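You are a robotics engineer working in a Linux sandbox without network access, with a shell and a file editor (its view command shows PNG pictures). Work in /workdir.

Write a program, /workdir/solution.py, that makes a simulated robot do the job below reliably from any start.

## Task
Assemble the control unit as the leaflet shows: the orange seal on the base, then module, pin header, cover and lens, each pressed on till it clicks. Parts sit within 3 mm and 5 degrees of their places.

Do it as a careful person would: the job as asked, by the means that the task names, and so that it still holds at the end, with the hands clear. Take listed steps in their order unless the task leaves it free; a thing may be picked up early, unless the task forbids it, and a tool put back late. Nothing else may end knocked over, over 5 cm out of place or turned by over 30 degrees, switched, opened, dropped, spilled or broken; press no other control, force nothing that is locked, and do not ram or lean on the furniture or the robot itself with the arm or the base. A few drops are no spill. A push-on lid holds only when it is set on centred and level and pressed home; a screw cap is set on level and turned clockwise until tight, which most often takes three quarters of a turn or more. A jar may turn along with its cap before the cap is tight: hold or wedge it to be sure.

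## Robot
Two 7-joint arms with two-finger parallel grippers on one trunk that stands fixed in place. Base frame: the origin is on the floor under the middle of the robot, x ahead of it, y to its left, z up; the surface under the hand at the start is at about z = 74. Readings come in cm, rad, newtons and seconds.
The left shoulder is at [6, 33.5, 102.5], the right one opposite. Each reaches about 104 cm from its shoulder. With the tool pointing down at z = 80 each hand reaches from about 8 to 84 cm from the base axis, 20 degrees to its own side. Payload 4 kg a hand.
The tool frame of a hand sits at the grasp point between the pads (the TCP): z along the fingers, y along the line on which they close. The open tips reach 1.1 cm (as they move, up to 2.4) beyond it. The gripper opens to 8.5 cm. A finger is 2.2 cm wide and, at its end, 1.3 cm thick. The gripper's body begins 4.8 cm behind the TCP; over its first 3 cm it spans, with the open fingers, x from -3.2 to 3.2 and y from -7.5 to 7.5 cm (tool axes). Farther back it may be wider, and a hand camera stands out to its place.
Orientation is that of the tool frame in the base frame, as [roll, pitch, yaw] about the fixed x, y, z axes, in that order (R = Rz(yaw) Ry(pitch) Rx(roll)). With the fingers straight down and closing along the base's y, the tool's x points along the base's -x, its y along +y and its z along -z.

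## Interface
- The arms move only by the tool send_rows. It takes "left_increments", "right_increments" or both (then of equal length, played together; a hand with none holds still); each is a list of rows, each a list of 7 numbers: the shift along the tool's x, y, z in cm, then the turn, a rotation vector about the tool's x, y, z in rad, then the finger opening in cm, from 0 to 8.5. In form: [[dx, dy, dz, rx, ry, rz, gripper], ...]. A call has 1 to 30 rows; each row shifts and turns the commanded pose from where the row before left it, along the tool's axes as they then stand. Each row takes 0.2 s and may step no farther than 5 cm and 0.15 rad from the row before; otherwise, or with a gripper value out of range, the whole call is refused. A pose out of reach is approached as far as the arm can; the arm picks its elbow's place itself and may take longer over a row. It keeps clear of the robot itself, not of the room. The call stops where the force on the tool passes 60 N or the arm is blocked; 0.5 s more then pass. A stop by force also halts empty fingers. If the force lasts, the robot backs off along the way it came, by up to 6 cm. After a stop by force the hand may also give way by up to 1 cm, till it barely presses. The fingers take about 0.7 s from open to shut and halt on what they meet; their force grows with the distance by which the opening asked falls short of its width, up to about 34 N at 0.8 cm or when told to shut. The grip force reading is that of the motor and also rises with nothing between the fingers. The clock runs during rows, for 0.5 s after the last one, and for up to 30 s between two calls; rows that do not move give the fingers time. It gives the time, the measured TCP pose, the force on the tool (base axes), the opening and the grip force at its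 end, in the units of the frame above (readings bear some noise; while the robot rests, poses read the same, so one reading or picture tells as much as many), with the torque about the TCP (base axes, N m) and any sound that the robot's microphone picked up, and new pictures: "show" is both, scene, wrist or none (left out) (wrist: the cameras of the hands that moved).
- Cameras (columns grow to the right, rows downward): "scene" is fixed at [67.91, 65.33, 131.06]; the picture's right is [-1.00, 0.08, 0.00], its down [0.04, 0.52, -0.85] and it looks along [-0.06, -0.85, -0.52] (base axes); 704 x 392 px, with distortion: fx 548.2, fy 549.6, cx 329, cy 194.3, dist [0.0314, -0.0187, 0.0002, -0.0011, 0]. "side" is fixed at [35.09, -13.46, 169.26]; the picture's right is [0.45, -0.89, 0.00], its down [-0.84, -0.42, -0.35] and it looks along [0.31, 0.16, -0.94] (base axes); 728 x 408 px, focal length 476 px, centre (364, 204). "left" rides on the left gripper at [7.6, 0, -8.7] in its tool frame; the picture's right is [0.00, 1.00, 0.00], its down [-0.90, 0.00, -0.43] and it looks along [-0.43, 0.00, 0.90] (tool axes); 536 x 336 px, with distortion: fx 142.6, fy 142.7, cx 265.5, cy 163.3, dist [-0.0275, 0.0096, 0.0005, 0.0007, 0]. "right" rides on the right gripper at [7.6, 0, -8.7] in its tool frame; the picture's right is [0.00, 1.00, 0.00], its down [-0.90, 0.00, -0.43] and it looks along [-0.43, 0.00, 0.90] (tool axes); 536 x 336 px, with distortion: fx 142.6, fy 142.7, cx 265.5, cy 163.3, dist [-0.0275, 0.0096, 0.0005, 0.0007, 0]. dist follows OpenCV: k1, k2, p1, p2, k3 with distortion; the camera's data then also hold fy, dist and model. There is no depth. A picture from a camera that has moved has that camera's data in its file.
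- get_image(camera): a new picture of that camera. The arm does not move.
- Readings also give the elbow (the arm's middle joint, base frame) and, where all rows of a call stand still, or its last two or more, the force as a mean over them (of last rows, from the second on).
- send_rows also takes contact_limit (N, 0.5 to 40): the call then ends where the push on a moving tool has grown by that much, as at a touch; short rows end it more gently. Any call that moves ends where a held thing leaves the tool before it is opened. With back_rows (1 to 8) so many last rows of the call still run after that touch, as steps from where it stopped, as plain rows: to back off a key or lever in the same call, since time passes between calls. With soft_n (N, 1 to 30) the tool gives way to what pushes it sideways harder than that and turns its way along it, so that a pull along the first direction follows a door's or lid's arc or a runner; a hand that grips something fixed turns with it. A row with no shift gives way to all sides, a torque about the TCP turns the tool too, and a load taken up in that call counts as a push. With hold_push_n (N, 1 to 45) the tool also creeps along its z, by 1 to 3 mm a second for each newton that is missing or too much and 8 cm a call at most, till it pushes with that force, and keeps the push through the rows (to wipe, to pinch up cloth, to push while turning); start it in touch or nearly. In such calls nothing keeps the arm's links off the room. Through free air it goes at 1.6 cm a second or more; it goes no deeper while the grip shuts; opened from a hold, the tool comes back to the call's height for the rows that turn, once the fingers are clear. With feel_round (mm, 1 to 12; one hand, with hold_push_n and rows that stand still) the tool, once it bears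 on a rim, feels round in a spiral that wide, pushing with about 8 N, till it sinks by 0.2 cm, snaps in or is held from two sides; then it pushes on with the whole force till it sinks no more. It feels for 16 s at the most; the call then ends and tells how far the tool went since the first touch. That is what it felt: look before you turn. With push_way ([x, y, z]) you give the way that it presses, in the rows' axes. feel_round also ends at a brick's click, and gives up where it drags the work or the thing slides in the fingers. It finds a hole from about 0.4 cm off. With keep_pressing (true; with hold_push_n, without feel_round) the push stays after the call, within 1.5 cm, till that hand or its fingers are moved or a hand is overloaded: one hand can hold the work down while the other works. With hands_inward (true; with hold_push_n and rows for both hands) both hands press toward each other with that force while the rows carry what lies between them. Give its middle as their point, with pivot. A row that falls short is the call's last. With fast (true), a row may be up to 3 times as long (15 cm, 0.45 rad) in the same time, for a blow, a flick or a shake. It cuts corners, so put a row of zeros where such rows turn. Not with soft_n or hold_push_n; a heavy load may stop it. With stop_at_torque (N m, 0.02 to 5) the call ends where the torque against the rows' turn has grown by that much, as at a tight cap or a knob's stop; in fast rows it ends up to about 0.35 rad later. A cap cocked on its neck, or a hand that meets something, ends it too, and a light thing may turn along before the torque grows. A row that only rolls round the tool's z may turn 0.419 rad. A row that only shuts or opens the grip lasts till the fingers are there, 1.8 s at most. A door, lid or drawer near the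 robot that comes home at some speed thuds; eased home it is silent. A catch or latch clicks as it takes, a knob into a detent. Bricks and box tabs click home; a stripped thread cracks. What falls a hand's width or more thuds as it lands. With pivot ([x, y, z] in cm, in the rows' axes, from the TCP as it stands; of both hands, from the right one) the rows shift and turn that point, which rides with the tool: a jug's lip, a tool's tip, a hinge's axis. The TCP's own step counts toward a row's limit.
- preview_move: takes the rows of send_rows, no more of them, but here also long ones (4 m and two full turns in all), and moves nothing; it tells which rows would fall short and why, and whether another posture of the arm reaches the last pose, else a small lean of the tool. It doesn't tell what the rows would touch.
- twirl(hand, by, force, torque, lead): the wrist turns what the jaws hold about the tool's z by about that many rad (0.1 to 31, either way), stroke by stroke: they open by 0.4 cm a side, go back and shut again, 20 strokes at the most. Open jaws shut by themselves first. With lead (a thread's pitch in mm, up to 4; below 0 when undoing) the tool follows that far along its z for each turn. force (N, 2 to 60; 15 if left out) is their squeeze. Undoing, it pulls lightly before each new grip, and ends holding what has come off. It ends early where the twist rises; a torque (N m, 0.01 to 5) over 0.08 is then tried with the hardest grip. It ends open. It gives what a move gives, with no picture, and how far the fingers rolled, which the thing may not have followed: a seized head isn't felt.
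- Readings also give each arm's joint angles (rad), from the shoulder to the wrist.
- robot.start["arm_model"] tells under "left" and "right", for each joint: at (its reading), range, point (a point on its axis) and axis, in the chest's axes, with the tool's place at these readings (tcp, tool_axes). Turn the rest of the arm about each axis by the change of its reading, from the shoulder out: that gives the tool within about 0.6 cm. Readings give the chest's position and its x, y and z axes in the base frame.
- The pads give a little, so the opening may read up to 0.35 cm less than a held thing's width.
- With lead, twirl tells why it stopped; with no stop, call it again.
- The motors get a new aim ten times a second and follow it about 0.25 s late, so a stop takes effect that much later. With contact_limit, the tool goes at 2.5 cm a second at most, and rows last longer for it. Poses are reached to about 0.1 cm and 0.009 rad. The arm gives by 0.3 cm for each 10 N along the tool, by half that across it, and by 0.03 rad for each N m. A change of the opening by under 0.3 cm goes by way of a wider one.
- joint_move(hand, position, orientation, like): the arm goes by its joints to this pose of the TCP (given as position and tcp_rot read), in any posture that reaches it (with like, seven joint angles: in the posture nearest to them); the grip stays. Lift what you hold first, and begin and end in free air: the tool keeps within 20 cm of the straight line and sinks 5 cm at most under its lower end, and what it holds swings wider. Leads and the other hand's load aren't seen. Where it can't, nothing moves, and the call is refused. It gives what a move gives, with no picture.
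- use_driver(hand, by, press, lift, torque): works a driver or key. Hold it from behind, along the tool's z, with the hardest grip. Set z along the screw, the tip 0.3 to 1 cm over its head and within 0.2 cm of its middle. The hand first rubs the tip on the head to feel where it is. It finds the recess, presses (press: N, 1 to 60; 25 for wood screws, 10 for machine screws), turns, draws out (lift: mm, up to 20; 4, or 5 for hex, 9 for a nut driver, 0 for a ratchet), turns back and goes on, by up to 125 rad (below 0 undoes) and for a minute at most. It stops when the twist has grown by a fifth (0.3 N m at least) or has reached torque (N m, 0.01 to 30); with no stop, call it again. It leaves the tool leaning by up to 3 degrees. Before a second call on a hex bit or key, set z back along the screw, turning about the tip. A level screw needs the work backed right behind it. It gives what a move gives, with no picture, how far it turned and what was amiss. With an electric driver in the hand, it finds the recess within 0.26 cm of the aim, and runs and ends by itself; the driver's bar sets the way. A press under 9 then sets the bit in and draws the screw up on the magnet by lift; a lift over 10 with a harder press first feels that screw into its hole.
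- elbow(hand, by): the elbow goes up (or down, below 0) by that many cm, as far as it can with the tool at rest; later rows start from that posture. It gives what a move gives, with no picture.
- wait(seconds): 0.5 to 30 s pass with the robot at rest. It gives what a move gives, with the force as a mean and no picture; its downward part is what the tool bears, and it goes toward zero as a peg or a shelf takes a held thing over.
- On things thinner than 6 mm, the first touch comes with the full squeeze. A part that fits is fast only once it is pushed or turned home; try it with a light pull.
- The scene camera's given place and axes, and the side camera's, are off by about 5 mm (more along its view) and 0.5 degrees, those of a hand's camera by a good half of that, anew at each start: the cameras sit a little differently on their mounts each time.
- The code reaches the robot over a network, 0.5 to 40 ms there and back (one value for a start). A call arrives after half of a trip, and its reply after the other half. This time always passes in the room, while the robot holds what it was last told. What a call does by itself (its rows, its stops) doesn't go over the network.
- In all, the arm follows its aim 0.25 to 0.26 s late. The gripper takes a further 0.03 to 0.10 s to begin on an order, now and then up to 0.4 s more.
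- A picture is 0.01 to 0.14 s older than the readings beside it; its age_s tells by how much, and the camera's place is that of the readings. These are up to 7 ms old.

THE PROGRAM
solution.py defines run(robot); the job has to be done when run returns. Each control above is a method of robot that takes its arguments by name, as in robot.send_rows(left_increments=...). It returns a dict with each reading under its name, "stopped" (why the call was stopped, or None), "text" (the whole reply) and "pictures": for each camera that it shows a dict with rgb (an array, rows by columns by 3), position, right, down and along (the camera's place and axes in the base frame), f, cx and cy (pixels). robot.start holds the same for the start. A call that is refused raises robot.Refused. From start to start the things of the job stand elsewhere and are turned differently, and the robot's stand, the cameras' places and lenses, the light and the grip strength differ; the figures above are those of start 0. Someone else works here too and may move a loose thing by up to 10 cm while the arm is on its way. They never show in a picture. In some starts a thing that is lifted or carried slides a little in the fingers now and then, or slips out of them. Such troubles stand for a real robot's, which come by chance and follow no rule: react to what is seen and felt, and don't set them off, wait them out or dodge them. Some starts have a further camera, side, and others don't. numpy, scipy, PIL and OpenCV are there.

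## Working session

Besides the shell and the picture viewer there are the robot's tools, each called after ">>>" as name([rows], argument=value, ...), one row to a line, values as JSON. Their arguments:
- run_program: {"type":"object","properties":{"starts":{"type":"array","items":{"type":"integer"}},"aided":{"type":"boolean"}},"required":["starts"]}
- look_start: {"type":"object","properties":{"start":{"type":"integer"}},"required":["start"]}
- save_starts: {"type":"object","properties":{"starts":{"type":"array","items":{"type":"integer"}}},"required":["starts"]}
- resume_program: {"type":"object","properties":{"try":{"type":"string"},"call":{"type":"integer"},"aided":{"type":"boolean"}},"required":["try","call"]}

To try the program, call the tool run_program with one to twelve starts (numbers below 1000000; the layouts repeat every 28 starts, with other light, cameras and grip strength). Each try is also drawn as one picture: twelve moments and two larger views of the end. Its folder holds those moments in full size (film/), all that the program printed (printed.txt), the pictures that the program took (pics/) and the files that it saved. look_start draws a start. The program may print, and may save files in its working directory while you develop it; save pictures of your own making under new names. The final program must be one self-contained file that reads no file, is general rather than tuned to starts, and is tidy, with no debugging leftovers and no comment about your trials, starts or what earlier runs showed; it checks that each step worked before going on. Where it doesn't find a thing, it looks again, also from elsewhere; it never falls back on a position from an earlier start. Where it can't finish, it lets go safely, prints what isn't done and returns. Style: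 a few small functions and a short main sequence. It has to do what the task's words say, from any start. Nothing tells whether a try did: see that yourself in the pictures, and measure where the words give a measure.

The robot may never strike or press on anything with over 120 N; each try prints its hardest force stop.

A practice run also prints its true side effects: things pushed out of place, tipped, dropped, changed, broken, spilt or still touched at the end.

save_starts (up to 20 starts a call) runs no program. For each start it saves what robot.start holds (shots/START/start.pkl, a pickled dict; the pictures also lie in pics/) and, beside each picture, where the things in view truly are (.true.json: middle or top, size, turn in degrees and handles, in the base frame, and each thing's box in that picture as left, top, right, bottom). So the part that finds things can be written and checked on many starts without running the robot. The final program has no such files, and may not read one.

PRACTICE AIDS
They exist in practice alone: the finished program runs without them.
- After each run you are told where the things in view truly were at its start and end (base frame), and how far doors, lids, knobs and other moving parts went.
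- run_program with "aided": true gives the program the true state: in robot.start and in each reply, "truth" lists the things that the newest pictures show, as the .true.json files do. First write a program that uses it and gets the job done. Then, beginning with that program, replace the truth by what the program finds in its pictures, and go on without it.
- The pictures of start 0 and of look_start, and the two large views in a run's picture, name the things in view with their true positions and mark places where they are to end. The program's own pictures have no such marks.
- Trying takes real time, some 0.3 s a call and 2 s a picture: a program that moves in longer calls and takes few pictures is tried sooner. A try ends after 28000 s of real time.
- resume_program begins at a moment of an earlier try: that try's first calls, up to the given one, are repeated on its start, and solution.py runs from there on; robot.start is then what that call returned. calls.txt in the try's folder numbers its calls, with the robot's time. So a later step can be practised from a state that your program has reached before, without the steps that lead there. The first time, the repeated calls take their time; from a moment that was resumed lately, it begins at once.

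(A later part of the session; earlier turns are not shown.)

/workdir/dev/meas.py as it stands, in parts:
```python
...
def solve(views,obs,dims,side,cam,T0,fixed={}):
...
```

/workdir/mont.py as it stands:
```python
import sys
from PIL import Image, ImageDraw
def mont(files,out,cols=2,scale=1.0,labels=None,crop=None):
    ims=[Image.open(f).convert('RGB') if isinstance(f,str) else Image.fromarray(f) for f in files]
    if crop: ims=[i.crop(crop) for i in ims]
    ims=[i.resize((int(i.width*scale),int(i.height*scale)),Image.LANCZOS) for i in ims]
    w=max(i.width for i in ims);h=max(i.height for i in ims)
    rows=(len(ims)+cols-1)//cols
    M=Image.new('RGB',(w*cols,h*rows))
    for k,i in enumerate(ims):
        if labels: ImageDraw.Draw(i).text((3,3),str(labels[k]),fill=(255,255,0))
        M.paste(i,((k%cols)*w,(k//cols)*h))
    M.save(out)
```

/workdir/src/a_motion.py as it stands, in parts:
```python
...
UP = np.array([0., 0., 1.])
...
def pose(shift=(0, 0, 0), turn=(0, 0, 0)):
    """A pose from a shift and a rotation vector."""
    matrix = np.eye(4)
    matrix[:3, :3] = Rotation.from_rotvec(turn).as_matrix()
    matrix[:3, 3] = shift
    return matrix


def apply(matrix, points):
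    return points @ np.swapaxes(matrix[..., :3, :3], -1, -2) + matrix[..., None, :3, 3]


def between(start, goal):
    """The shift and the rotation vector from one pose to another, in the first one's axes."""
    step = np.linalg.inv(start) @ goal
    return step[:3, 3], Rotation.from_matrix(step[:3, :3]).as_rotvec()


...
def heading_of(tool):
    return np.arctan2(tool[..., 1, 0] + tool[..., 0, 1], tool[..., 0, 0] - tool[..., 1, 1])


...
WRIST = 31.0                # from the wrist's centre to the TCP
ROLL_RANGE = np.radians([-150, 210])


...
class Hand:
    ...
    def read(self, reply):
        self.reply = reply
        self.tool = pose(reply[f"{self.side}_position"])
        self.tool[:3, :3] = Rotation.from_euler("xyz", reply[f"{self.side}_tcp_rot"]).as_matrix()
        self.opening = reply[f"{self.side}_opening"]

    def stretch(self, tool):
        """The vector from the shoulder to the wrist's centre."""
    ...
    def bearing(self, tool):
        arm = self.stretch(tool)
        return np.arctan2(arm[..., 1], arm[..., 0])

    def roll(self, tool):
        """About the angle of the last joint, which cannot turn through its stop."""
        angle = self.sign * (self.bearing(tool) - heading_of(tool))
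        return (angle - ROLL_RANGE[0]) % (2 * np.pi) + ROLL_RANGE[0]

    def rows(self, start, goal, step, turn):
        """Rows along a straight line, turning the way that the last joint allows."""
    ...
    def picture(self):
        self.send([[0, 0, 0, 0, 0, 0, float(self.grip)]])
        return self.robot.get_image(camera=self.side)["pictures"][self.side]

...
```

```bash
cd /workdir; grep -h SHORT runs/011_*/log.txt | head; cat > dev/data.py <<'EOF'
import pickle,cv2,glob,numpy as np,re
np.set_printoptions(precision=2,suppress=True,linewidth=170)
def runs(pat='runs/01[0-9]_start*/views.pkl'): return sorted(glob.glob(pat),key=lambda f:int(re.search(r'start(\d+)',f)[1]))
def num(f): return int(re.search(r'start(\d+)',f)[1])
def load(f):
    D=pickle.load(open(f,'rb'))
    for d in D: d['pic']['rgb']=cv2.imdecode(d['pic']['rgb'],1)
    return D
def px(pic,P):
    q=(np.array(P)-pic['position'])@np.stack([pic['right'],pic['down'],pic['along']],1)
    return q[...,:2]/q[...,2:]*pic['f']+[pic['cx'],pic['cy']]
def crop(d,name,r,s):
    u=px(d['pic'],d['truth'][name]['centre']).astype(int)
    im=cv2.getRectSubPix(d['pic']['rgb'],(2*r,2*r),(float(u[0]),float(u[1])))
    return cv2.resize(im,None,fx=s,fy=s,interpolation=cv2.INTER_CUBIC)
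EOF
python -c "
import sys;sys.path.insert(0,'dev')
from data import *
from mont import mont
ims=[];lab=[]
for f in runs()[:14:2]:
    D=load(f)
    for n,r,s in (('housing base',56,2),('frame seal',56,2),('housing cover',56,2),('driver module',28,4),('pin header',28,4),('signal lens',14,8)):
        d=[d for d in D if d['tag']==n][0];ims.append(crop(d,n,r,s));lab.append(num(f))
ims=[ims[j*6+i] for i in range(6) for j in range(7)]
mont(ims,'/tmp/a.png',7,1.0,labels=[lab[j*6] for i in range(6) for j in range(7)])
"
```

```text
   SHORT left [63. 14. 94.] -19.0 None ['left hand out of reach, approached as far as the arm can: row 3 (row 3: joint 6, 7 at its end (1 is at the shoulder); short by 0.4 cm and 0.122 rad)']
   SHORT left [62. 29. 94.] -79.0 None ['left hand out of reach, approached as far as the arm can: row 1 (row 1: joint 6, 7 at its end (1 is at the shoulder); short by 0.3 cm and 0.122 rad)']
   SHORT left [66.2  0.8 84.7] 149.0 None ['left hand out of reach, approached as far as the arm can: row 11 (row 11: joint 7 at its end (1 is at the shoulder); short by 3.8 cm and 0.07 rad)']
   SHORT left [66.2  0.8 81.2] 149.0 None ['left hand out of reach, approached as far as the arm can: row 1 (row 1: joint 7 at its end (1 is at the shoulder); short by 2.9 cm and 0.052 rad)']
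   SHORT left [66.2  0.8 84.7] 74.0 None ['left hand out of reach, approached as far as the arm can: row 1 (row 1: joint 7 at its end (1 is at the shoulder); short by 1.3 cm and 0.122 rad)']
   SHORT left [66.2  0.8 81.2] 0.0 None ['left hand out of reach, approached as far as the arm can: row 1 (row 1: joint 7 at its end (1 is at the shoulder); short by 0.7 cm and 0.122 rad)']
   SHORT left [66.2  0.8 81.2] -86.0 None ['left hand out of reach, approached as far as the arm can: row 1 (row 1: joint 7 at its end (1 is at the shoulder); short by 0.4 cm and 0.122 rad)']
   SHORT left [61.  27.6 81.3] 34.0 None ['left hand out of reach, approached as far as the arm can: row 1 (row 1: joint 7 at its end (1 is at the shoulder); short by 0.1 cm and 0.087 rad)']
   SHORT left [61.  27.6 81.3] -69.0 None ['left hand out of reach, approached as far as the arm can: row 1 (row 1: joint 7 at its end (1 is at the shoulder); short by 0.0 cm and 0.122 rad)']
   SHORT left [72.8 25.1 83.3] 138.0 None ['left hand out of reach, approached as far as the arm can: row 1 (row 1: joint 7 at its end (1 is at the shoulder); short by 4.0 cm and 0.017 rad)']
```

View /tmp/a.png

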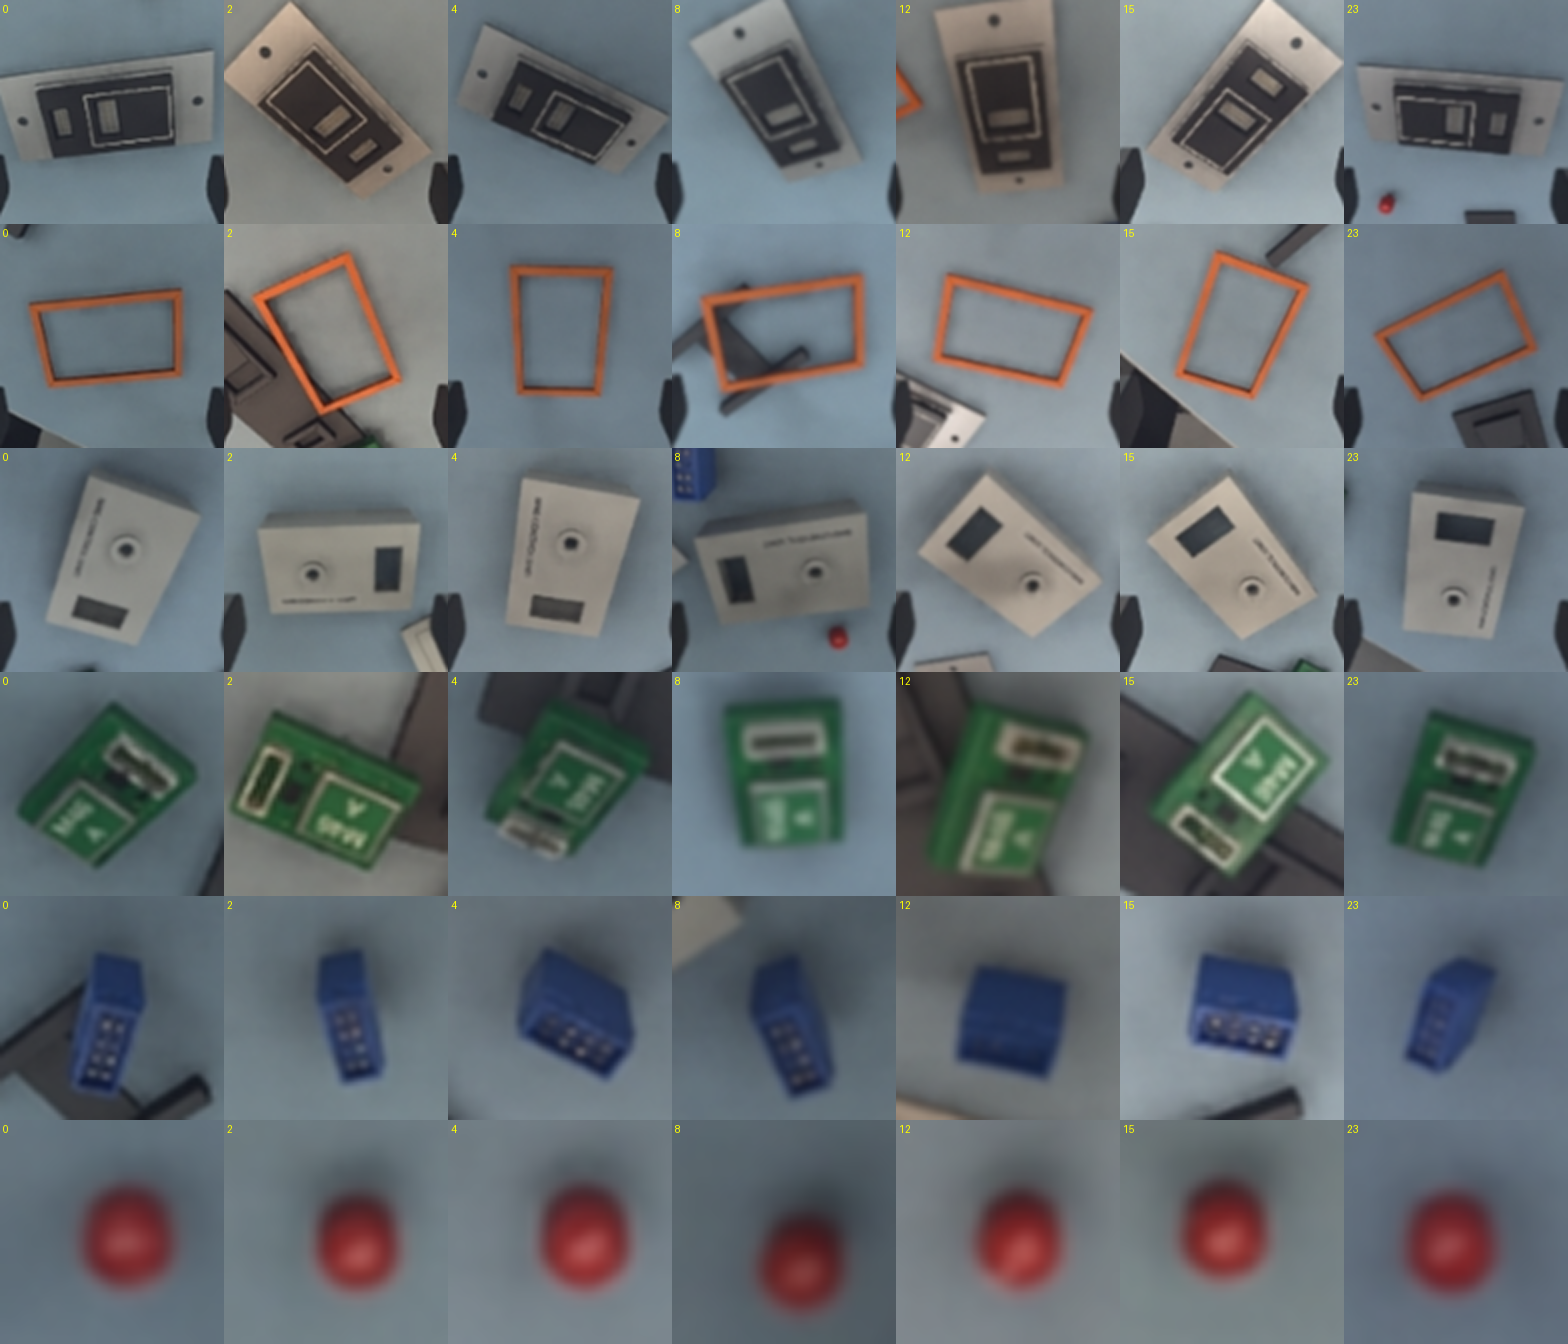

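```bash
cd /workdir; grep -c SHORT runs/011_*/log.txt | tr '\n' ' '; echo; for s in 19 3 5; do head -4 runs/011_start$s/log.txt | cut -c1-210; done; python -c "
import pickle,numpy as np
np.set_printoptions(precision=0,suppress=True,linewidth=170)
for s in range(28):
    st=pickle.load(open(f'shots/{s}/start.pkl','rb'))
    print(s,np.degrees(st['left_joint angles']),np.degrees(st['right_joint angles']))
for s in (19,3,0):
  D=pickle.load(open(f'runs/011_start{s}/views.pkl','rb'))
  for d in D[:6]: print(s,d['side'],np.degrees(d['q']))
"
```

```text
runs/011_start0/log.txt:0 runs/011_start1/log.txt:0 runs/011_start12/log.txt:0 runs/011_start15/log.txt:0 runs/011_start19/log.txt:23 runs/011_start2/log.txt:0 runs/011_start24/log.txt:0 runs/011_start3/log.txt:19 runs/011_start4/log.txt:0 runs/011_start5/log.txt:19 runs/011_start8/log.txt:0 runs/011_start9/log.txt:0 
survey left [57.05 17.96 93.71] roll 149.0 q7 -167.0 stretch 57.8 lean 0.0
   SHORT left [63. 14. 94.] -19.0 None ['left hand out of reach, approached as far as the arm can: row 3 (row 3: joint 6, 7 at its end (1 is at the shoulder); short by 0.4 cm and 0.122 rad)']
survey left [57.5  17.72 93.83] roll 135.0 q7 -175.0 stretch 58.3 lean 0.0
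   SHORT left [62. 29. 94.] -79.0 None ['left hand out of reach, approached as far as the arm can: row 1 (row 1: joint 6, 7 at its end (1 is at the shoulder); short by 0.3 cm and 0.122 rad)']
survey left [57.05 18.15 93.83] roll 149.0 q7 136.0 stretch 57.9 lean 0.0
survey left [63.18 14.07 94.22] roll -19.0 q7 -13.0 stretch 64.5 lean 0.0
survey left [61.91 29.07 94.05] roll -79.0 q7 -63.0 stretch 60.3 lean 0.0
survey right [ 56.93 -17.78  94.14] roll 149.0 q7 -168.0 stretch 57.9 lean 0.0
survey left [57.36 18.13 94.11] roll 149.0 q7 142.0 stretch 58.1 lean 0.0
survey left [62.67 13.94 93.98] roll -19.0 q7 -9.0 stretch 64.1 lean 0.0
survey left [61.99 29.01 94.01] roll -79.0 q7 -60.0 stretch 60.3 lean 0.0
survey right [ 56.94 -18.16  93.95] roll 150.0 q7 -167.0 stretch 57.6 lean 0.0
0 [ -2.  29. -34.  79.  17.  77. 147.] [-43.  36. -84.  89.  36.  87. 138.]
1 [  1.  29. -33.  74.  15.  81. 147.] [-22.  28. -56.  83.  24.  81. 146.]
2 [-17.  23. -39.  91.  15.  71. 155.] [-33.  36. -76.  85.  34.  86. 137.]
3 [  9.  36. -31.  73.  18.  76. 141.] [  27.   25.   52.   94.  -20.   72. -151.]
4 [ 13.  21. -25.  77.   9.  84. 142.] [-27.  30. -62.  86.  27.  80. 143.]
5 [ 14.  22. -26.  75.   9.  86. 141.] [  20.   41.   64.   75.  -36.   85. -139.]
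6 [-21.  30. -47.  83.  22.  76. 153.] [ -2.  19. -39.  83.  12.  82. 142.]
7 [-30.  36. -73.  85.  34.  84. 136.] [  2.  33. -35.  77.  19.  76. 143.]
8 [  7.  33. -31.  71.  16.  80. 144.] [-31.  33. -71.  85.  32.  84. 140.]
9 [-40.  37. -67.  86.  34.  79. 151.] [ 18.  23. -21.  79.   8.  80. 141.]
10 [ -3.  12. -29.  90.   6.  80. 154.] [-15.  32. -50.  88.  25.  72. 142.]
11 [  30.   30.   48.   86.  -23.   74. -159.] [ -7.  31. -45.  75.  21.  83. 143.]
12 [-16.  28. -43.  91.  20.  69. 149.] [-30.  33. -69.  87.  31.  81. 140.]
13 [ -8.  30. -43.  80.  20.  78. 145.] [-29.  22. -71.  87.  21.  86. 138.]
14 [ 27.  22. -26.  86.  10.  75. 127.] [  27.   42.   67.   80.  -38.   83. -141.]
15 [-19.  25. -43.  92.  18.  70. 152.] [ -1.  20. -39.  85.  13.  79. 141.]
16 [-16.  25. -44.  82.  17.  81. 151.] [-29.  40. -60.  80.  34.  80. 149.]
17 [-13.  25. -42.  82.  17.  80. 151.] [-32.  31. -72.  80.  29.  89. 143.]
18 [-15.  23. -39.  87.  15.  75. 154.] [  0.  33. -40.  73.  20.  81. 142.]
19 [  36.   28.   67.   77.  -26.   90. -152.] [ -2.  20. -40.  84.  13.  81. 142.]
20 [ -8.  29. -39.  85.  19.  73. 147.] [-23.  34. -60.  89.  31.  74. 138.]
21 [  0.  34. -39.  76.  21.  78. 141.] [-27.  32. -57.  85.  27.  78. 149.]
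22 [  8.  34. -32.  69.  17.  82. 142.] [-34.  39. -65.  81.  35.  81. 150.]
23 [ -6.  21. -45.  86.  15.  79. 139.] [-40.  30. -78.  83.  30.  90. 144.]
24 [ -1.  20. -39.  84.  12.  80. 142.] [-19.  33. -56.  85.  28.  77. 140.]
25 [-12.  30. -47.  81.  22.  78. 144.] [-27.  35. -57.  84.  30.  77. 148.]
26 [ 39.  16.  -4.  87.   1.  77. 137.] [-39.  39. -83.  91.  39.  85. 134.]
27 [  9.  34. -30.  71.  17.  78. 142.] [  28.   25.   51.   91.  -20.   73. -153.]
19 left [  53.   60.   88.   79.  -60.   94. -167.]
19 left [  50.   78.  116.   78.  -82.  117. -175.]
19 left [  50.   78.  116.   78.  -82.  117. -175.]
19 right [ -1.  38. -30.  77.  19.  69. 136.]
19 right [ 22.  45.   9.  59.  -7.  77. -14.]
19 right [ 19.  40.  28.  72. -19.  73. -65.]
3 left [  1.  38. -28.  77.  18.  69. 136.]
3 left [ 24.  45.  13.  59.  -9.  77. -13.]
3 left [ 21.  41.  32.  72. -21.  73. -63.]
3 right [  54.   58.   87.   79.  -59.   93. -168.]
3 right [  50.   77.  115.   78.  -82.  117. -175.]
3 right [  50.   77.  115.   78.  -82.  117. -176.]
0 left [ -0.  39. -30.  77.  19.  70. 135.]
0 left [ 23.  45.  11.  60.  -8.  76. -13.]
0 left [ 19.  41.  28.  71. -19.  73. -65.]
0 right [-14.  50. -65.  77.  45.  80. 117.]
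0 right [  7.  47. -26.  58.  19.  78. -29.]
0 right [ -1.  39. -10.  70.   6.  71. -83.]
```

```bash
cd /workdir && python - <<'EOF'
import re
s=open('src/a_motion.py').read()
s=s.replace('''ROLL_RANGE = np.radians([-150, 210])
''','''MID_ROLL = 0.5              # middle of the last joint's useful range
''')
s=s.replace('''        self.opening = reply[f"{self.side}_opening"]
''','''        self.opening = reply[f"{self.side}_opening"]
        self.last_joint = reply[f"{self.side}_joint angles"][6]
''')
s=s.replace('''    def roll(self, tool):
        """About the angle of the last joint, which cannot turn through its stop."""
        angle = self.sign * (self.bearing(tool) - heading_of(tool))
        return (angle - ROLL_RANGE[0]) % (2 * np.pi) + ROLL_RANGE[0]
''','''    def roll(self, tool):
        """About the angle of the last joint, which cannot turn through its stop."""
        near = self.last_joint if tool is self.tool else MID_ROLL
        angle = self.sign * (self.bearing(tool) - heading_of(tool))
        return near + (angle - near + np.pi) % (2 * np.pi) - np.pi
''')
open('src/a_motion.py','w').write(s)
EOF
cat > src/b_models.py <<'EOF'


# ---------------------------------------------------------------- the parts

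BENCH, LIGHT, DARK, ORANGE, GREEN, BLUE, RED = range(7)
COLOURS = np.array([[112, 138, 160], [160, 160, 155], [50, 52, 58], [200, 100, 50],
                    [35, 110, 60], [38, 62, 130], [160, 38, 42]], np.float32)


def rectangle(x0, x1, half_width):
    return np.array([[x0, -half_width], [x1, -half_width], [x1, half_width], [x0, half_width]])


def circle(x, radius):
    angles = np.arange(12) * np.pi / 6
    return 1.02 * radius * np.c_[np.cos(angles), np.sin(angles)] + (x, 0)


def solid(colour, z0, z1, outline, holes=(), top=None):
    """The faces of an upright prism in drawing order, each as its colour and its contours."""
    def ring(points, z):
        return np.c_[points, np.full(len(points), z)]

    def walls(lower, upper):
        lower, upper = ring(lower, z0), ring(upper, z1)
        return [[np.array([lower[i - 1], lower[i], upper[i], upper[i - 1]])] for i in range(len(lower))]

    top = outline if top is None else top
    faces = [[ring(top, z1)] + [ring(hole, z1) for hole in holes]]
    if z1 > z0:
        inside = [wall for hole in holes for wall in walls(hole[::-1], hole[::-1])]
        faces += [[ring(outline[::-1], z0)] + [ring(hole, z0) for hole in holes]]
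        faces = inside + walls(outline, top) + faces
    return (z0 + z1) / 2, [(colour, contours) for contours in faces]


SHAPES = dict(
    base=lambda p: [
        solid(LIGHT, 0, .456, rectangle(-p('L', 6.2), p('L', 6.2), p('W', 2.935))),
        solid(DARK, .456, .456, circle(-p('hx', 5.32), p('hr', .33))), solid(DARK, .456, .456, circle(p('hx', 5.32), p('hr', .33))),
        solid(LIGHT, .456, p('z1', .94), rectangle(-p('L1', 3.85), p('L1', 3.85), p('W1', 2.356))),
        solid(DARK, p('z1', .94), p('z2', 1.473), rectangle(-p('L2', 3.7), p('L2', 3.7), p('W2', 2.196)),
              [rectangle(p('m0', -.55), p('m1', .59), p('mw', 1.14)), rectangle(p('h0', 2.24), p('h1', 3.14), p('hw', .96))]),
        solid(LIGHT, p('z2', 1.473), p('z2', 1.473), rectangle(p('o0', -3.56), p('o1', 1.18), p('ow', 1.67)),
              [rectangle(p('o0', -3.56) + .12, p('o1', 1.18) - .12, p('ow', 1.67) - .12)])],
    seal=lambda p: [solid(ORANGE, 0, p('z', .4), rectangle(-p('L', 4.4), p('L', 4.4), p('W', 2.9)), [rectangle(-p('l', 3.9), p('l', 3.9), p('w', 2.4))])],
    module=lambda p: [
        solid(DARK, 0, .42, rectangle(.7, 1.7, 1.1)),
        solid(GREEN, .42, p('z1', 1.32), rectangle(-p('L', 2.3), p('L', 2.3), p('W', 1.6))),
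        solid(DARK, p('z1', 1.32), p('z1', 1.32), rectangle(p('c0', .3), p('c1', .9), p('cw', .35))),
        solid(GREEN, p('z1', 1.32), p('z2', 1.67), rectangle(p('a0', -2.05), p('a1', .1), p('aw', 1.15))),
        solid(LIGHT, p('z2', 1.67), p('z2', 1.67), rectangle(p('a0', -2.05), p('a1', .1), p('aw', 1.15)), [rectangle(p('a0', -2.05) + .15, p('a1', .1) - .15, p('aw', 1.15) - .15)]),
        solid(LIGHT, p('z1', 1.32), p('z3', 1.77), rectangle(p('b0', 1.15), p('b1', 1.95), p('bw', 1.1))),
        solid(DARK, p('z3', 1.77), p('z3', 1.77), rectangle(p('b0', 1.15) + .2, p('b1', 1.95) - .2, p('bw', 1.1) - .2))],
    header=lambda p: [
        solid(DARK, 0, .42, rectangle(-.39, .39, .9)),
        solid(BLUE, .42, p('z1', 3.), rectangle(-p('L', .7), p('L', .7), p('W', 1.4))),
        solid(BLUE, p('z1', 3.), p('z2', 3.52), rectangle(-p('l', .6), p('l', .6), p('w', 1.31))),
        solid(BLUE, p('z2', 3.52), p('z2', 3.52), rectangle(-p('l2', .42), p('l2', .42), p('w2', 1.13)))],
    cover=lambda p: [
        solid(LIGHT, 0, p('z', 2.69), rectangle(-p('L', 4.245), p('L', 4.245), p('W', 2.745))),
        solid(DARK, p('z', 2.69), p('z', 2.69), rectangle(p('w0', 1.945), p('w1', 3.483), p('ww', 1.46))),
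        solid(LIGHT, p('z', 2.69), p('z2', 2.95), circle(p('bx', -1.54), p('br', .77))),
        solid(DARK, p('z2', 2.95), p('z2', 2.95), circle(p('bx', -1.54), p('hr', .33)))],
    lens=lambda p: [
        solid(RED, 0, p('z0', .6), circle(0, .28)),
        solid(RED, p('z0', .6), p('z1', 1.2), circle(0, p('r', .67))),
        solid(RED, p('z1', 1.2), p('z2', 1.7), circle(0, p('r', .67)), top=circle(0, p('r2', .35)))])
MODELS = {name: shape(lambda key, value: value) for name, shape in SHAPES.items()}
EOF
cat > src/c_vision.py <<'EOF'


# ---------------------------------------------------------------- seeing

FINE = 4                    # subpixels per pixel when a part is drawn


def blur(image, sigma):
    return cv2.GaussianBlur(image, (0, 0), sigma)


def classify(rgb):
    """The colour class of each pixel of a balanced picture."""
    hue, saturation, value = np.moveaxis(cv2.cvtColor(blur(rgb, 0.6), cv2.COLOR_RGB2HSV), -1, 0)
    bluish = (hue > 170) & (hue < 255)
    return np.select([(hue > 8) & (hue < 40) & (saturation > .4) & (value > 60),
                      ((hue < 8) | (hue > 320)) & (saturation > .35) & (value > 50),
                      (hue > 85) & (hue < 170) & (saturation > .28) & (value > 35),
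                      bluish & (hue > 210) & (saturation > .5) & (value > 45),
                      bluish & (saturation > .18) & (value > 95),
                      value < 85],
                     [ORANGE, RED, GREEN, BLUE, BENCH, DARK], LIGHT).astype(np.uint8)


class View:
    """A hand camera's picture, undistorted and balanced by the bench's colour."""

    def __init__(self, picture, hand):
        self.hand, self.tool = hand, hand.tool
        self.given = pose(picture["position"])
        self.given[:3, :3] = np.c_[picture["right"], picture["down"], picture["along"]]
        self.lens = np.array([[picture["f"], 0, picture["cx"]], [0, picture.get("fy", picture["f"]), picture["cy"]], [0, 0, 1]])
        self.rgb = cv2.undistort(picture["rgb"], self.lens, np.array(picture.get("dist", np.zeros(5)))).astype(np.float32)
        self.hidden = self.behind_gripper() | (self.rgb.max(axis=2) == 0)
        middle = np.mgrid[52:78:1., -40:40:1., 74:75].reshape(3, -1).T
        self.rgb *= COLOURS[BENCH] / np.nanmedian(self.sample(self.rgb, middle), axis=0)
        self.classes = classify(self.rgb)

    @property
    def camera(self):
        return self.given @ self.hand.mount

    def behind_gripper(self):
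        """The pixels whose rays meet the open fingers or the gripper's body."""
        camera = np.linalg.inv(self.tool) @ self.given
        rows, columns = np.indices(self.rgb.shape[:2])
        rays = np.dstack([columns, rows, np.ones_like(rows)]) @ (camera[:3, :3] @ np.linalg.inv(self.lens)).T
        hit = camera[:3, 3] + rays * ((1.5 - camera[0, 3]) / np.minimum(rays[..., :1], -1e-6))
        return (hit[..., 2] < -4.3) | ((hit[..., 2] < 1.6) & (np.abs(hit[..., 1]) > 2.8))

    def project(self, points):
        local = apply(np.linalg.inv(self.camera), points) @ self.lens.T
        return local[..., :2] / np.maximum(local[..., 2:], 1e-3)

    def sample(self, image, points):
        """The image's values at points in space, NaN where these are out of sight."""
        column, row = np.moveaxis(np.clip(np.rint(self.project(points)), -1, 1e4).astype(int), -1, 0)
        inside = (column >= 0) & (column < image.shape[1]) & (row >= 0) & (row < image.shape[0])
        row, column = row * inside, column * inside
        values = image[row, column].astype(np.float32)
        values[~inside | self.hidden[row, column]] = np.nan
        return values


def corners(model):
    return np.concatenate([contours[0] for _, faces in model for _, contours in faces])


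class Patch:
    """The piece of a view round a part, in which the part's model is drawn and compared."""

    def __init__(self, view, model, place, margin):
        self.view, self.model = view, model
        pixels = view.project(apply(place, corners(model)))
        size = np.array(view.rgb.shape[1::-1])
        self.low = np.clip(pixels.min(axis=0) - margin, 0, size - 8).astype(int)
        high = np.clip(pixels.max(axis=0) + margin, self.low + 8, size).astype(int)
        self.box = np.s_[self.low[1]:high[1], self.low[0]:high[0]]
        self.rgb, self.classes = view.rgb[self.box], view.classes[self.box]
        self.faces = [(level, colour, contours) for level, faces in model for colour, contours in faces]
        self.colours = np.array([BENCH] + [colour for _, colour, _ in self.faces])
        contours = [contour for face in self.faces for contour in face[2]]
        self.points = np.concatenate(contours)
        self.cuts = np.cumsum([len(contour) for contour in contours])[:-1]
        firsts = np.array([face[2][0][:3] for face in self.faces])
        self.origins, self.normals = firsts[:, 0], np.cross(firsts[:, 1] - firsts[:, 0], firsts[:, 2] - firsts[:, 1])

    def draw(self, place, fine=FINE):
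        """For each subpixel the number of the face that it shows, 0 for the background."""
        eye = (np.linalg.inv(place) @ self.view.camera)[:3, 3]
        pixels = (self.view.project(apply(place, self.points)) - self.low + .5) * fine - .5
        outlines = iter(np.split(np.rint(np.clip(pixels, -1e4, 1e4) * 16).astype(np.int32), self.cuts))
        polygons = [[next(outlines) for _ in face[2]] for face in self.faces]
        facing = np.flatnonzero(np.sum((eye - self.origins) * self.normals, axis=1) > 0)
        image = np.zeros(np.multiply(self.classes.shape, fine), np.uint8)
        for i in sorted(facing, key=lambda i: -abs(self.faces[i][0] - eye[2])):
            cv2.fillPoly(image, polygons[i], int(i + 1), shift=4)
        return image

    def shrink(self, image):
        return cv2.resize(image, self.classes.shape[::-1], interpolation=cv2.INTER_AREA)

    def paint(self, place, palette, background):
        table = np.zeros((1, 256, 4), np.uint8)
        table[0, 1:len(palette)] = np.c_[np.clip(palette[1:], 0, 255), np.full(len(palette) - 1, 255)]
        layer = self.shrink(cv2.LUT(cv2.merge([self.draw(place)] * 4), table)).astype(np.float32)
        return layer[..., :3] + background * (1 - layer[..., 3:] / 255)

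    def appearance(self, place, trust):
        """Each face's colour and the background behind the part, as the picture shows them."""
        numbers = self.draw(place)
        shown = np.flatnonzero(np.bincount(numbers.ravel())[1:]) + 1
        cover = np.array([blur(self.shrink(np.float32(numbers == i)), 1.0) for i in shown]).reshape(-1, *self.classes.shape)
        alpha = cover.sum(axis=0)
        own = cv2.dilate(np.uint8(self.classes == self.colours[-1 if False else 1:][np.argmax(np.bincount(numbers.ravel())[1:])]), np.ones((3, 3)))
        known = np.float32((alpha < .03) & (own == 0))[..., None]
        background = np.zeros_like(self.rgb) + COLOURS[BENCH]
        for sigma in (8, 3, 1.2):
            background = (blur(self.rgb * known, sigma) + .02 * background) / (blur(known, sigma)[..., None] + .02)
        background = np.where(known > 0, self.rgb, background)
        palette = COLOURS[self.colours].copy()
        design = cover.reshape(len(shown), -1)
        rest = (self.rgb - background * (1 - alpha[..., None])).reshape(-1, 3) - design.T @ palette[shown]
        palette[shown] += np.linalg.solve(design @ design.T + trust * np.eye(len(shown)), design @ rest)
        return palette, background

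    def equations(self, place, sigma, trust):
        """The normal equations for a small step of the part, and the mismatch at this place."""
        palette, background = self.appearance(place, trust)

        def band(image):
            return (blur(image, sigma) - blur(image, 2 + 2 * sigma)).reshape(-1, 3)

        def painted(step):
            return blur(self.paint(place @ pose(step[:3], step[3:]), palette, background), 0.8)

        error = band(self.rgb - painted(np.zeros(6)))
        radius = np.linalg.norm(self.points, axis=1).max()
        steps = 0.05 * sigma * np.array([1, 1, 1] + [1.5 / radius] * 3)
        slopes = np.array([band(painted(step) - painted(-step)) / (2 * step.sum()) for step in np.diag(steps)])
        size = np.sum(error ** 2, axis=1) / 12 ** 2
        weighted = (slopes / (1 + size)[:, None]).reshape(6, -1) / 30 ** 2
        return weighted @ slopes.reshape(6, -1).T, weighted @ error.ravel(), np.log1p(size).sum()


def refine(model, views, place, leeway, schedule=(3, 2, 1.3, 1, 1, 1)):
    """Move a part's model till it matches the views; leeway is the doubt about the first place."""
    start, prior = place, np.diag(1 / np.square(leeway))
    patches = [Patch(view, model, place, 14) for view in views]
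    for sigma in schedule:
        matrix, vector, cost = map(sum, zip(*(patch.equations(place, sigma, 0.5 if sigma < 1.5 else 30) for patch in patches)))
        step = np.linalg.solve(matrix + prior, vector + prior @ np.concatenate(between(place, start)))
        place = place @ pose(step[:3], step[3:])
    return place, cost, matrix
EOF
cat > dev/vis.py <<'EOF'
import sys;sys.path.insert(0,'/workdir/dev');sys.path.insert(0,'/workdir')
from data import *
from mont import mont
import time
for _f in ('a_motion','b_models','c_vision'): exec(compile(open(f'/workdir/src/{_f}.py').read(),_f,'exec'))
NAMES={'base':'housing base','seal':'frame seal','module':'driver module','header':'pin header','cover':'housing cover','lens':'signal lens'}
HALF={'base':.74,'seal':.2,'module':.9,'header':1.77,'cover':1.48,'lens':.85}
class FH:
    def __init__(s): s.mount=np.eye(4)
def views(f):
    D=load(f);H={'left':FH(),'right':FH()}
    for d in D:
        h=H[d['side']];h.tool=d['tool'];d['view']=View(d['pic'],h)
    return D,H
def true_pose(n,t):
    T=pose(t['centre'],np.radians(t['yaw'])*UP)
    if n=='module' and t['tilt']==8: T=T@pose(turn=(0,-np.radians(8),0))
    T=T@pose((0,0,-HALF[n]))
    if t['tilt']==0: T[2,3]=t['foot_top_z'][0]
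    return T
def show(patch,place,s=4):
    pal,bg=patch.appearance(place,.5);im=blur(patch.paint(place,pal,bg),.8)
    o=np.vstack([patch.rgb,im,128+2*(patch.rgb-im),COLOURS[patch.classes]]).clip(0,255).astype(np.uint8)
    return cv2.resize(o,None,fx=s,fy=s,interpolation=cv2.INTER_NEAREST)
EOF
cat > /tmp/t.py <<'EOF'
exec(open('/workdir/dev/vis.py').read())
ims=[]
for f in ['runs/011_start0/views.pkl','runs/011_start12/views.pkl']:
  D,H=views(f)
  for n in MODELS:
    d=[d for d in D if d['tag']==NAMES[n]][0];T=true_pose(n,d['truth'][NAMES[n]])
    t=time.time();P,c,M=refine(MODELS[n],[d['view']],T,[1,1,.05,.3,.3,.3]);print(n,np.concatenate(between(T,P)),round(c),np.sqrt(np.diag(np.linalg.inv(M+1e-3*np.eye(6)))),round(time.time()-t,2))
    p=Patch(d['view'],MODELS[n],P,6);ims.append(show(p,P,200/max(p.classes.shape)))
mont(ims,'/tmp/a.png',12,0.75)
EOF
python /tmp/t.py
```

```text
base [ 0.26 -0.05  0.12 -0.    0.   -0.01] 1776 [0.01 0.01 0.02 0.   0.   0.  ] 0.47
seal [ 0.22  0.21  0.02  0.01 -0.   -0.  ] 351 [0.01 0.01 0.02 0.01 0.01 0.  ] 0.32
module [-0.23  0.17 -0.01  0.06  0.06 -0.03] 639 [0.04 0.03 0.05 0.02 0.01 0.01] 0.26
header [ 0.18  0.31  0.   -0.   -0.01  0.02] 229 [0.08 0.1  0.22 0.03 0.02 0.02] 0.12
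cover [ 0.03  0.05  0.15 -0.05 -0.06 -0.01] 1574 [0.04 0.02 0.06 0.01 0.01 0.01] 0.35
lens [-0.23  0.1   0.08  0.27  0.21 -0.04] 33 [0.11 0.1  0.17 0.07 0.09 0.16] 0.1
base [ 0.05 -0.01  0.25 -0.01 -0.04 -0.01] 2706 [0.01 0.01 0.02 0.01 0.   0.  ] 0.31
seal [ 0.08  0.07 -0.04  0.01 -0.    0.  ] 327 [0.01 0.01 0.02 0.   0.01 0.  ] 0.27
module [-0.3   0.35  0.2   0.41  0.2  -0.04] 650 [0.03 0.04 0.05 0.02 0.02 0.01] 0.19
header [ 0.05 -0.04  0.02  0.02 -0.09 -0.01] 122 [0.13 0.07 0.16 0.03 0.03 0.03] 0.12
cover [-0.23  0.22 -0.13  0.16  0.06 -0.02] 1644 [0.01 0.02 0.05 0.01 0.   0.01] 0.37
lens [ 0.13 -0.24  0.08 -0.32  0.01  0.02] 50 [0.08 0.07 0.12 0.06 0.07 0.15] 0.11
```

View /tmp/a.png

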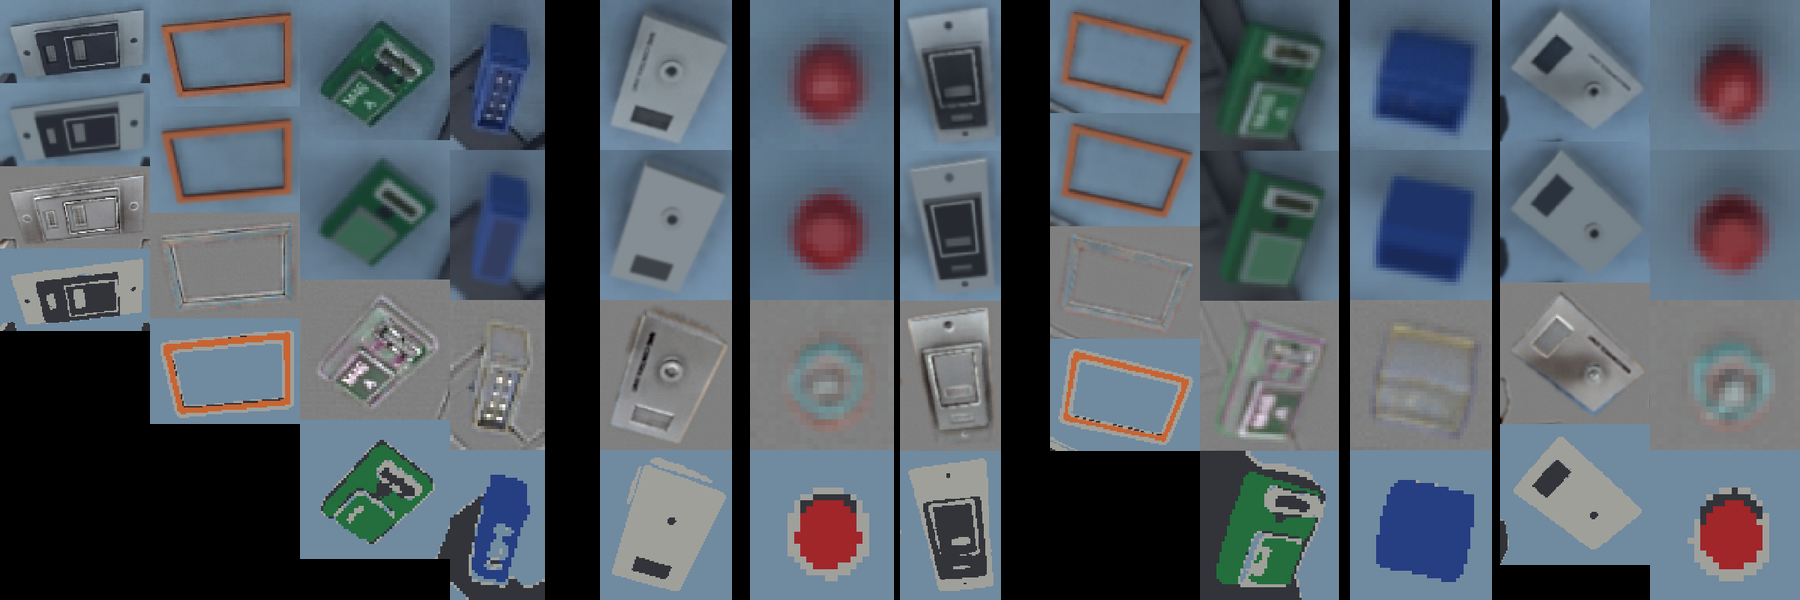

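```bash
cd /workdir && python - <<'EOF'
s=open('src/c_vision.py').read()
a=s.index('    def appearance(self');
s=s[:a]+'''    def appearance(self, place, band, trust):
        """Each face's colour and the background behind the part, as the picture shows them."""
        numbers = self.draw(place)
        areas = np.bincount(numbers.ravel(), minlength=2)[1:]
        shown = np.union1d(np.flatnonzero(areas) + 1, [1])
        cover = np.array([blur(self.shrink(np.float32(numbers == i)), SOFT) for i in shown])
        alpha = cover.sum(axis=0)[..., None]
        own = cv2.dilate(np.uint8(self.classes == self.colours[1 + np.argmax(areas)]), np.ones((3, 3)))
        known = np.float32((cv2.dilate(alpha, np.ones((3, 3))) < .1) & (own == 0))[..., None]
        background = np.zeros_like(self.rgb) + COLOURS[BENCH]
        for sigma in (8, 3, 1.2):
            background = (blur(self.rgb * known, sigma) + .02 * background) / (blur(known, sigma)[..., None] + .02)
        background = np.where(known > 0, self.rgb, background)
        palette = COLOURS[self.colours].copy()
        design = np.array([band(face).ravel() for face in cover])
        rest = band(self.rgb - background * (1 - alpha)).reshape(-1, 3) - design.T @ palette[shown]
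        palette[shown] += np.linalg.solve(design @ design.T + trust * np.eye(len(shown)), design @ rest)
        return palette, background

    def equations(self, place, sigma, extra=()):
        """The normal equations for a small step of the part, and the mismatch at this place."""
        def band(image):
            return blur(image, sigma) - blur(image, 2 + 2 * sigma)

        def painted(step):
            return band(blur(self.paint(place @ pose(step[:3], step[3:]), palette, background), SOFT)).reshape(-1, 3)

        palette, background = self.appearance(place, band, TRUST * sigma ** 3)
        error = band(self.rgb).reshape(-1, 3) - painted(np.zeros(6))
        radius = np.linalg.norm(self.points, axis=1).max()
        steps = 0.05 * sigma * np.array([1, 1, 1] + [1.5 / radius] * 3)
        slopes = [(painted(step) - painted(-step)) / (2 * step.sum()) for step in np.diag(steps)]
        for d in extra:  # DEV
            keep = self.points  # DEV
            self.points = keep + .04 * d; hi = painted(np.zeros(6)); self.points = keep - .04 * d; lo = painted(np.zeros(6)); self.points = keep  # DEV
            slopes.append((hi - lo) / .08)  # DEV
        slopes = np.array(slopes)
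        size = np.sum(error ** 2, axis=1) / OUTLIER ** 2
        weighted = (slopes / (1 + size)[:, None]).reshape(len(slopes), -1) / 30 ** 2
        return weighted @ slopes.reshape(len(slopes), -1).T, weighted @ error.ravel(), np.log1p(size).sum()


def adjoint(matrix):
    """Carries a small step (shift, turn) from the axes of a pose into those of its parent."""
    rotation = matrix[:3, :3]
    return np.block([[rotation, np.cross(matrix[:3, 3], rotation.T).T], [np.zeros((3, 3)), rotation]])


def refine(model, views, place, leeway, calibrate=False, schedule=(3, 2, 1.3, 1, 1, 1)):
    """Move a part's model till it matches the views; leeway is the doubt about the first place.

    With calibrate, the mount of the camera that took the views is corrected as well.
    """
    hand, start = views[0].hand, place
    prior = np.diag(1 / np.square(np.r_[leeway, MOUNT_DOUBT * (1 if calibrate else 1e-4)]))
    patches = [Patch(view, model, place, 14) for view in views]
    for sigma in schedule:
        matrix, cost = prior.copy(), 0
        vector = prior @ np.r_[np.concatenate(between(place, start)), np.concatenate(between(hand.mount, np.eye(4))) * calibrate]
        for patch in patches:
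            square, pull, mismatch = patch.equations(place, sigma)
            chain = np.c_[np.eye(6), -adjoint(np.linalg.inv(place) @ patch.view.camera)]
            matrix, vector, cost = matrix + chain.T @ square @ chain, vector + chain.T @ pull, cost + mismatch
        step = np.linalg.solve(matrix, vector)
        place = place @ pose(step[:3], step[3:6])
        if calibrate:
            hand.mount = hand.mount @ pose(step[6:9], step[9:])
    return place, cost
'''
s=s.replace('''FINE = 4 ''','''SOFT, TRUST, OUTLIER = 0.8, 0.02, 12
MOUNT_DOUBT = np.array([.3, .3, .3, .006, .006, .006])
FINE = 4 ''')
open('src/c_vision.py','w').write(s)
s=open('dev/vis.py').read()
s=s.replace("pal,bg=patch.appearance(place,.5)","band=lambda im:blur(im,1)-blur(im,4);pal,bg=patch.appearance(place,band,TRUST)").replace("128+2*(patch.rgb-im)","128+4*band(patch.rgb-im)")
s+='''
FLAT=[2,2,.005,.001,.001,.3]
def calib(D,H):
    out={}
    for side in H:
        ds=[d for d in D if d['tag']=='housing base' and d['side']==side]
        t=ds[-1]['truth']['housing base'];ds=[d for d in ds if d['truth']['housing base']['centre']==t['centre']]
        T=true_pose('base',t)
        if len(ds)<3 or max(np.linalg.norm(d['tool'][:2,3]-T[:2,3]) for d in ds)>12 or np.ptp([np.degrees(d['q'][6]) for d in ds])<100: H[side].ok=False;continue
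        H[side].ok=True
        P,c=refine(MODELS['base'],[d['view'] for d in ds],T,FLAT,True,(3,2,1.3,1,1,1,1))
        out[side]=(P,T,c,ds)
    return out
'''
open('dev/vis.py','w').write(s)
EOF
cat > /tmp/t.py <<'EOF'
exec(open('/workdir/dev/vis.py').read())
M={}
for f in runs():
  D,H=views(f);o=calib(D,H)
  for side,(P,T,c,ds) in o.items():
    M[f,side]=H[side].mount
    e=between(T,P);m=between(np.eye(4),H[side].mount)
    per=[between(P,refine(MODELS['base'],[d['view']],P,FLAT,False,(1,1))[0])[0][:2]*10 for d in ds]
    print(num(f),side[0],'err mm',e[0][:2]*10,'deg %.2f'%np.degrees(e[1][2]),'mount',m[0]*10,np.degrees(m[1]),round(c),'per-view max %.2f'%np.abs(per).max())
pickle.dump(M,open('/tmp/mounts.pkl','wb'))
EOF
time python /tmp/t.py
```

```text
0 l err mm [ 0.27 -0.88] deg -0.33 mount [ 1.85 -1.32  0.48] [-0.02  0.13 -0.08] 7288 per-view max 0.12
0 r err mm [-0.8  -0.82] deg -0.19 mount [-1.69 -0.25  5.43] [-0.1   0.07  0.03] 5695 per-view max 0.04
1 l err mm [-0.94 -0.46] deg -0.33 mount [-1.71 -1.99 -2.79] [-0.19  0.06  0.12] 4976 per-view max 0.16
1 r err mm [-0.79  0.3 ] deg -0.03 mount [-1.57 -0.09  3.28] [-0.17  0.06  0.04] 6120 per-view max 0.08
2 l err mm [ 0.8  -0.24] deg -0.21 mount [ 2.07 -1.81  2.79] [-0.02  0.3  -0.02] 7958 per-view max 0.16
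2 r err mm [ 0.07 -0.46] deg -0.49 mount [-2.85 -2.81 -6.41] [-0.71  0.17  0.14] 5675 per-view max 0.13
4 l err mm [0.65 0.13] deg 0.23 mount [ 0.28 -0.86 -2.71] [-0.41 -0.06  0.14] 5929 per-view max 0.24
4 r err mm [ 0.14 -0.42] deg 0.10 mount [-2.24  1.16  4.84] [-0.08 -0.21  0.01] 6917 per-view max 0.09
5 l err mm [-0.09 -0.8 ] deg -0.17 mount [-0.63 -0.32  4.02] [-0.07  0.37  0.19] 8187 per-view max 0.08
8 l err mm [-0.06 -1.22] deg 0.24 mount [-1.2   1.36  3.56] [-0.3   0.08  0.12] 3511 per-view max 0.10
8 r err mm [-1.11 -0.67] deg -0.44 mount [-0.95 -1.85  2.54] [ 0.33 -0.08  0.05] 9738 per-view max 0.16
9 l err mm [-0.31  0.93] deg 0.55 mount [ 2.53 -0.34 -3.61] [-0.1  -0.05 -0.13] 9020 per-view max 0.11
9 r err mm [0.59 0.81] deg 0.82 mount [-0.91 -1.17  8.36] [ 0.1  -0.06 -0.02] 8274 per-view max 0.04
12 l err mm [-0.55 -0.03] deg -0.34 mount [ 0.38 -1.7   7.06] [-0.03 -0.12 -0.02] 7522 per-view max 0.12
12 r err mm [0.05 0.46] deg -0.54 mount [-0.81  1.19 -0.05] [-0.03 -0.03 -0.07] 7476 per-view max 0.09
13 l err mm [ 0.96 -0.6 ] deg 0.16 mount [-0.53 -2.05 -2.84] [0.14 0.61 0.3 ] 9747 per-view max 0.06
13 r err mm [-0.18 -0.72] deg -0.02 mount [ 1.92 -1.29 -1.06] [-0.21  0.22  0.16] 7234 per-view max 0.09
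15 l err mm [-0.18 -0.37] deg 0.48 mount [-2.17  0.58 -3.76] [-0.17  0.05  0.05] 6271 per-view max 0.07
15 r err mm [-0.77 -0.08] deg 0.26 mount [ 1.01 -0.05 -0.95] [-0.21  0.01  0.01] 5762 per-view max 0.09
19 r err mm [0.27 0.06] deg 0.41 mount [-0.05  0.06 -2.46] [-0.32 -0.06 -0.  ] 6289 per-view max 0.20
23 l err mm [ 0.3 -0.2] deg -0.14 mount [ 0.43 -2.98 -2.83] [-0.34 -0.03  0.07] 4031 per-view max 0.16
23 r err mm [-0.34  0.57] deg 0.10 mount [ 1.37 -0.83  2.04] [-0.24  0.04  0.06] 5044 per-view max 0.12
24 l err mm [0.09 0.46] deg 0.31 mount [-2.36 -0.38 -3.36] [-0.15  0.05 -0.09] 3225 per-view max 0.11
24 r err mm [1.04 0.15] deg 0.14 mount [ 1.65 -1.28 -0.9 ] [-0.35  0.31  0.17] 6109 per-view max 0.12
real	1m36.994s
user	1m37.704s
sys	0m3.978s
```

```bash
cd /workdir && cat > /tmp/t.py <<'EOF'
exec(open('/workdir/dev/vis.py').read())
M=pickle.load(open('/tmp/mounts.pkl','rb'))
for f in [f for f in runs() if num(f) in (2,9,12,0)]:
  D,H=views(f)
  for side in H: H[side].mount=M[f,side]
  o=calib(D,H)
  for side,(P,T,c,ds) in o.items():
    m0=H[side].mount.copy();out=[]
    for k in (.97,.985,1,1.015,1.03):
        for d in ds: d['view'].lens[0,0]=142.6*k;d['view'].lens[1,1]=142.7*k
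        H[side].mount=m0@pose((0,0,-17*(k-1)))
        P2,c2=refine(MODELS['base'],[d['view'] for d in ds],P,FLAT,True,(1,1,1,1))
        out.append('%d (%.1f)'%(c2,H[side].mount[2,3]*10))
    print(num(f),side,out)
EOF
time python /tmp/t.py
```

```text
0 left ['7295 (5.3)', '7215 (2.9)', '7232 (0.5)', '7241 (-2.1)', '7265 (-4.5)']
0 right ['5946 (10.4)', '5869 (8.1)', '5910 (5.6)', '5869 (3.2)', '5873 (0.8)']
2 left ['8143 (7.4)', '7955 (4.9)', '7983 (2.3)', '8225 (0.0)', '8170 (-2.2)']
2 right ['5330 (-2.1)', '5315 (-4.8)', '5295 (-7.2)', '5343 (-9.8)', '5446 (-12.5)']
9 left ['8619 (1.2)', '8634 (-1.3)', '8595 (-3.9)', '8544 (-6.5)', '8778 (-8.9)']
9 right ['8719 (13.4)', '8651 (11.3)', '8667 (8.7)', '8729 (6.2)', '8699 (3.7)']
12 left ['7893 (12.4)', '7892 (9.8)', '7868 (7.4)', '7906 (5.1)', '7904 (2.6)']
12 right ['7308 (5.1)', '7323 (2.9)', '7253 (0.3)', '7322 (-2.3)', '7365 (-4.9)']
real	1m23.812s
user	1m24.287s
sys	0m3.477s
```

```bash
cd /workdir && cat > /tmp/t.py <<'EOF'
exec(open('/workdir/dev/vis.py').read())
M=pickle.load(open('/tmp/mounts.pkl','rb'))
res=[]
for f in runs():
  D,H=views(f)
  for side in H:
    if (f,side) not in M: continue
    vs=[d['view'] for d in D if d['side']==side and d['tag']!='survey']
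    g=np.max([v.rgb.mean(2) for v in vs],0) if 0 else np.median([v.rgb.mean(2) for v in vs],0)
    v=vs[0];row=[]
    for mount in (np.eye(4),M[f,side]):
        H[side].mount=mount
        def prof(P):
            u=v.project(apply(v.tool,P)).astype(np.float32);return cv2.remap(g.astype(np.float32),u[None,:,0],u[None,:,1],cv2.INTER_LINEAR)[0]
        def edge(t,p):
            m=(p[:8].mean()+p[-8:].mean())/2;return t[0]+(t[1]-t[0])*np.sum((p-m)*np.sign(p[0]-m)>0)
        t=np.arange(3.5,5,.01);o=[]
        for s in (-1,1): o.append(edge(t,prof(np.c_[0*t,s*t,0*t+1.1-.15])))
        t=np.arange(.3,2,.01)
        for s in (-1,1): o.append(edge(t,prof(np.c_[0*t+1.1,0*t+s*4.55,t])))
        row+=o
    res.append(row)
res=np.array(res);print(res.mean(0));print(res.std(0)*10)
EOF
time python /tmp/t.py
```

```text
[4.24 4.26 0.74 0.68 4.23 4.23 0.75 0.74]
[2.65 2.59 2.88 1.87 0.62 0.6  0.93 0.96]
real	0m23.973s
user	0m23.714s
sys	0m2.160s
```

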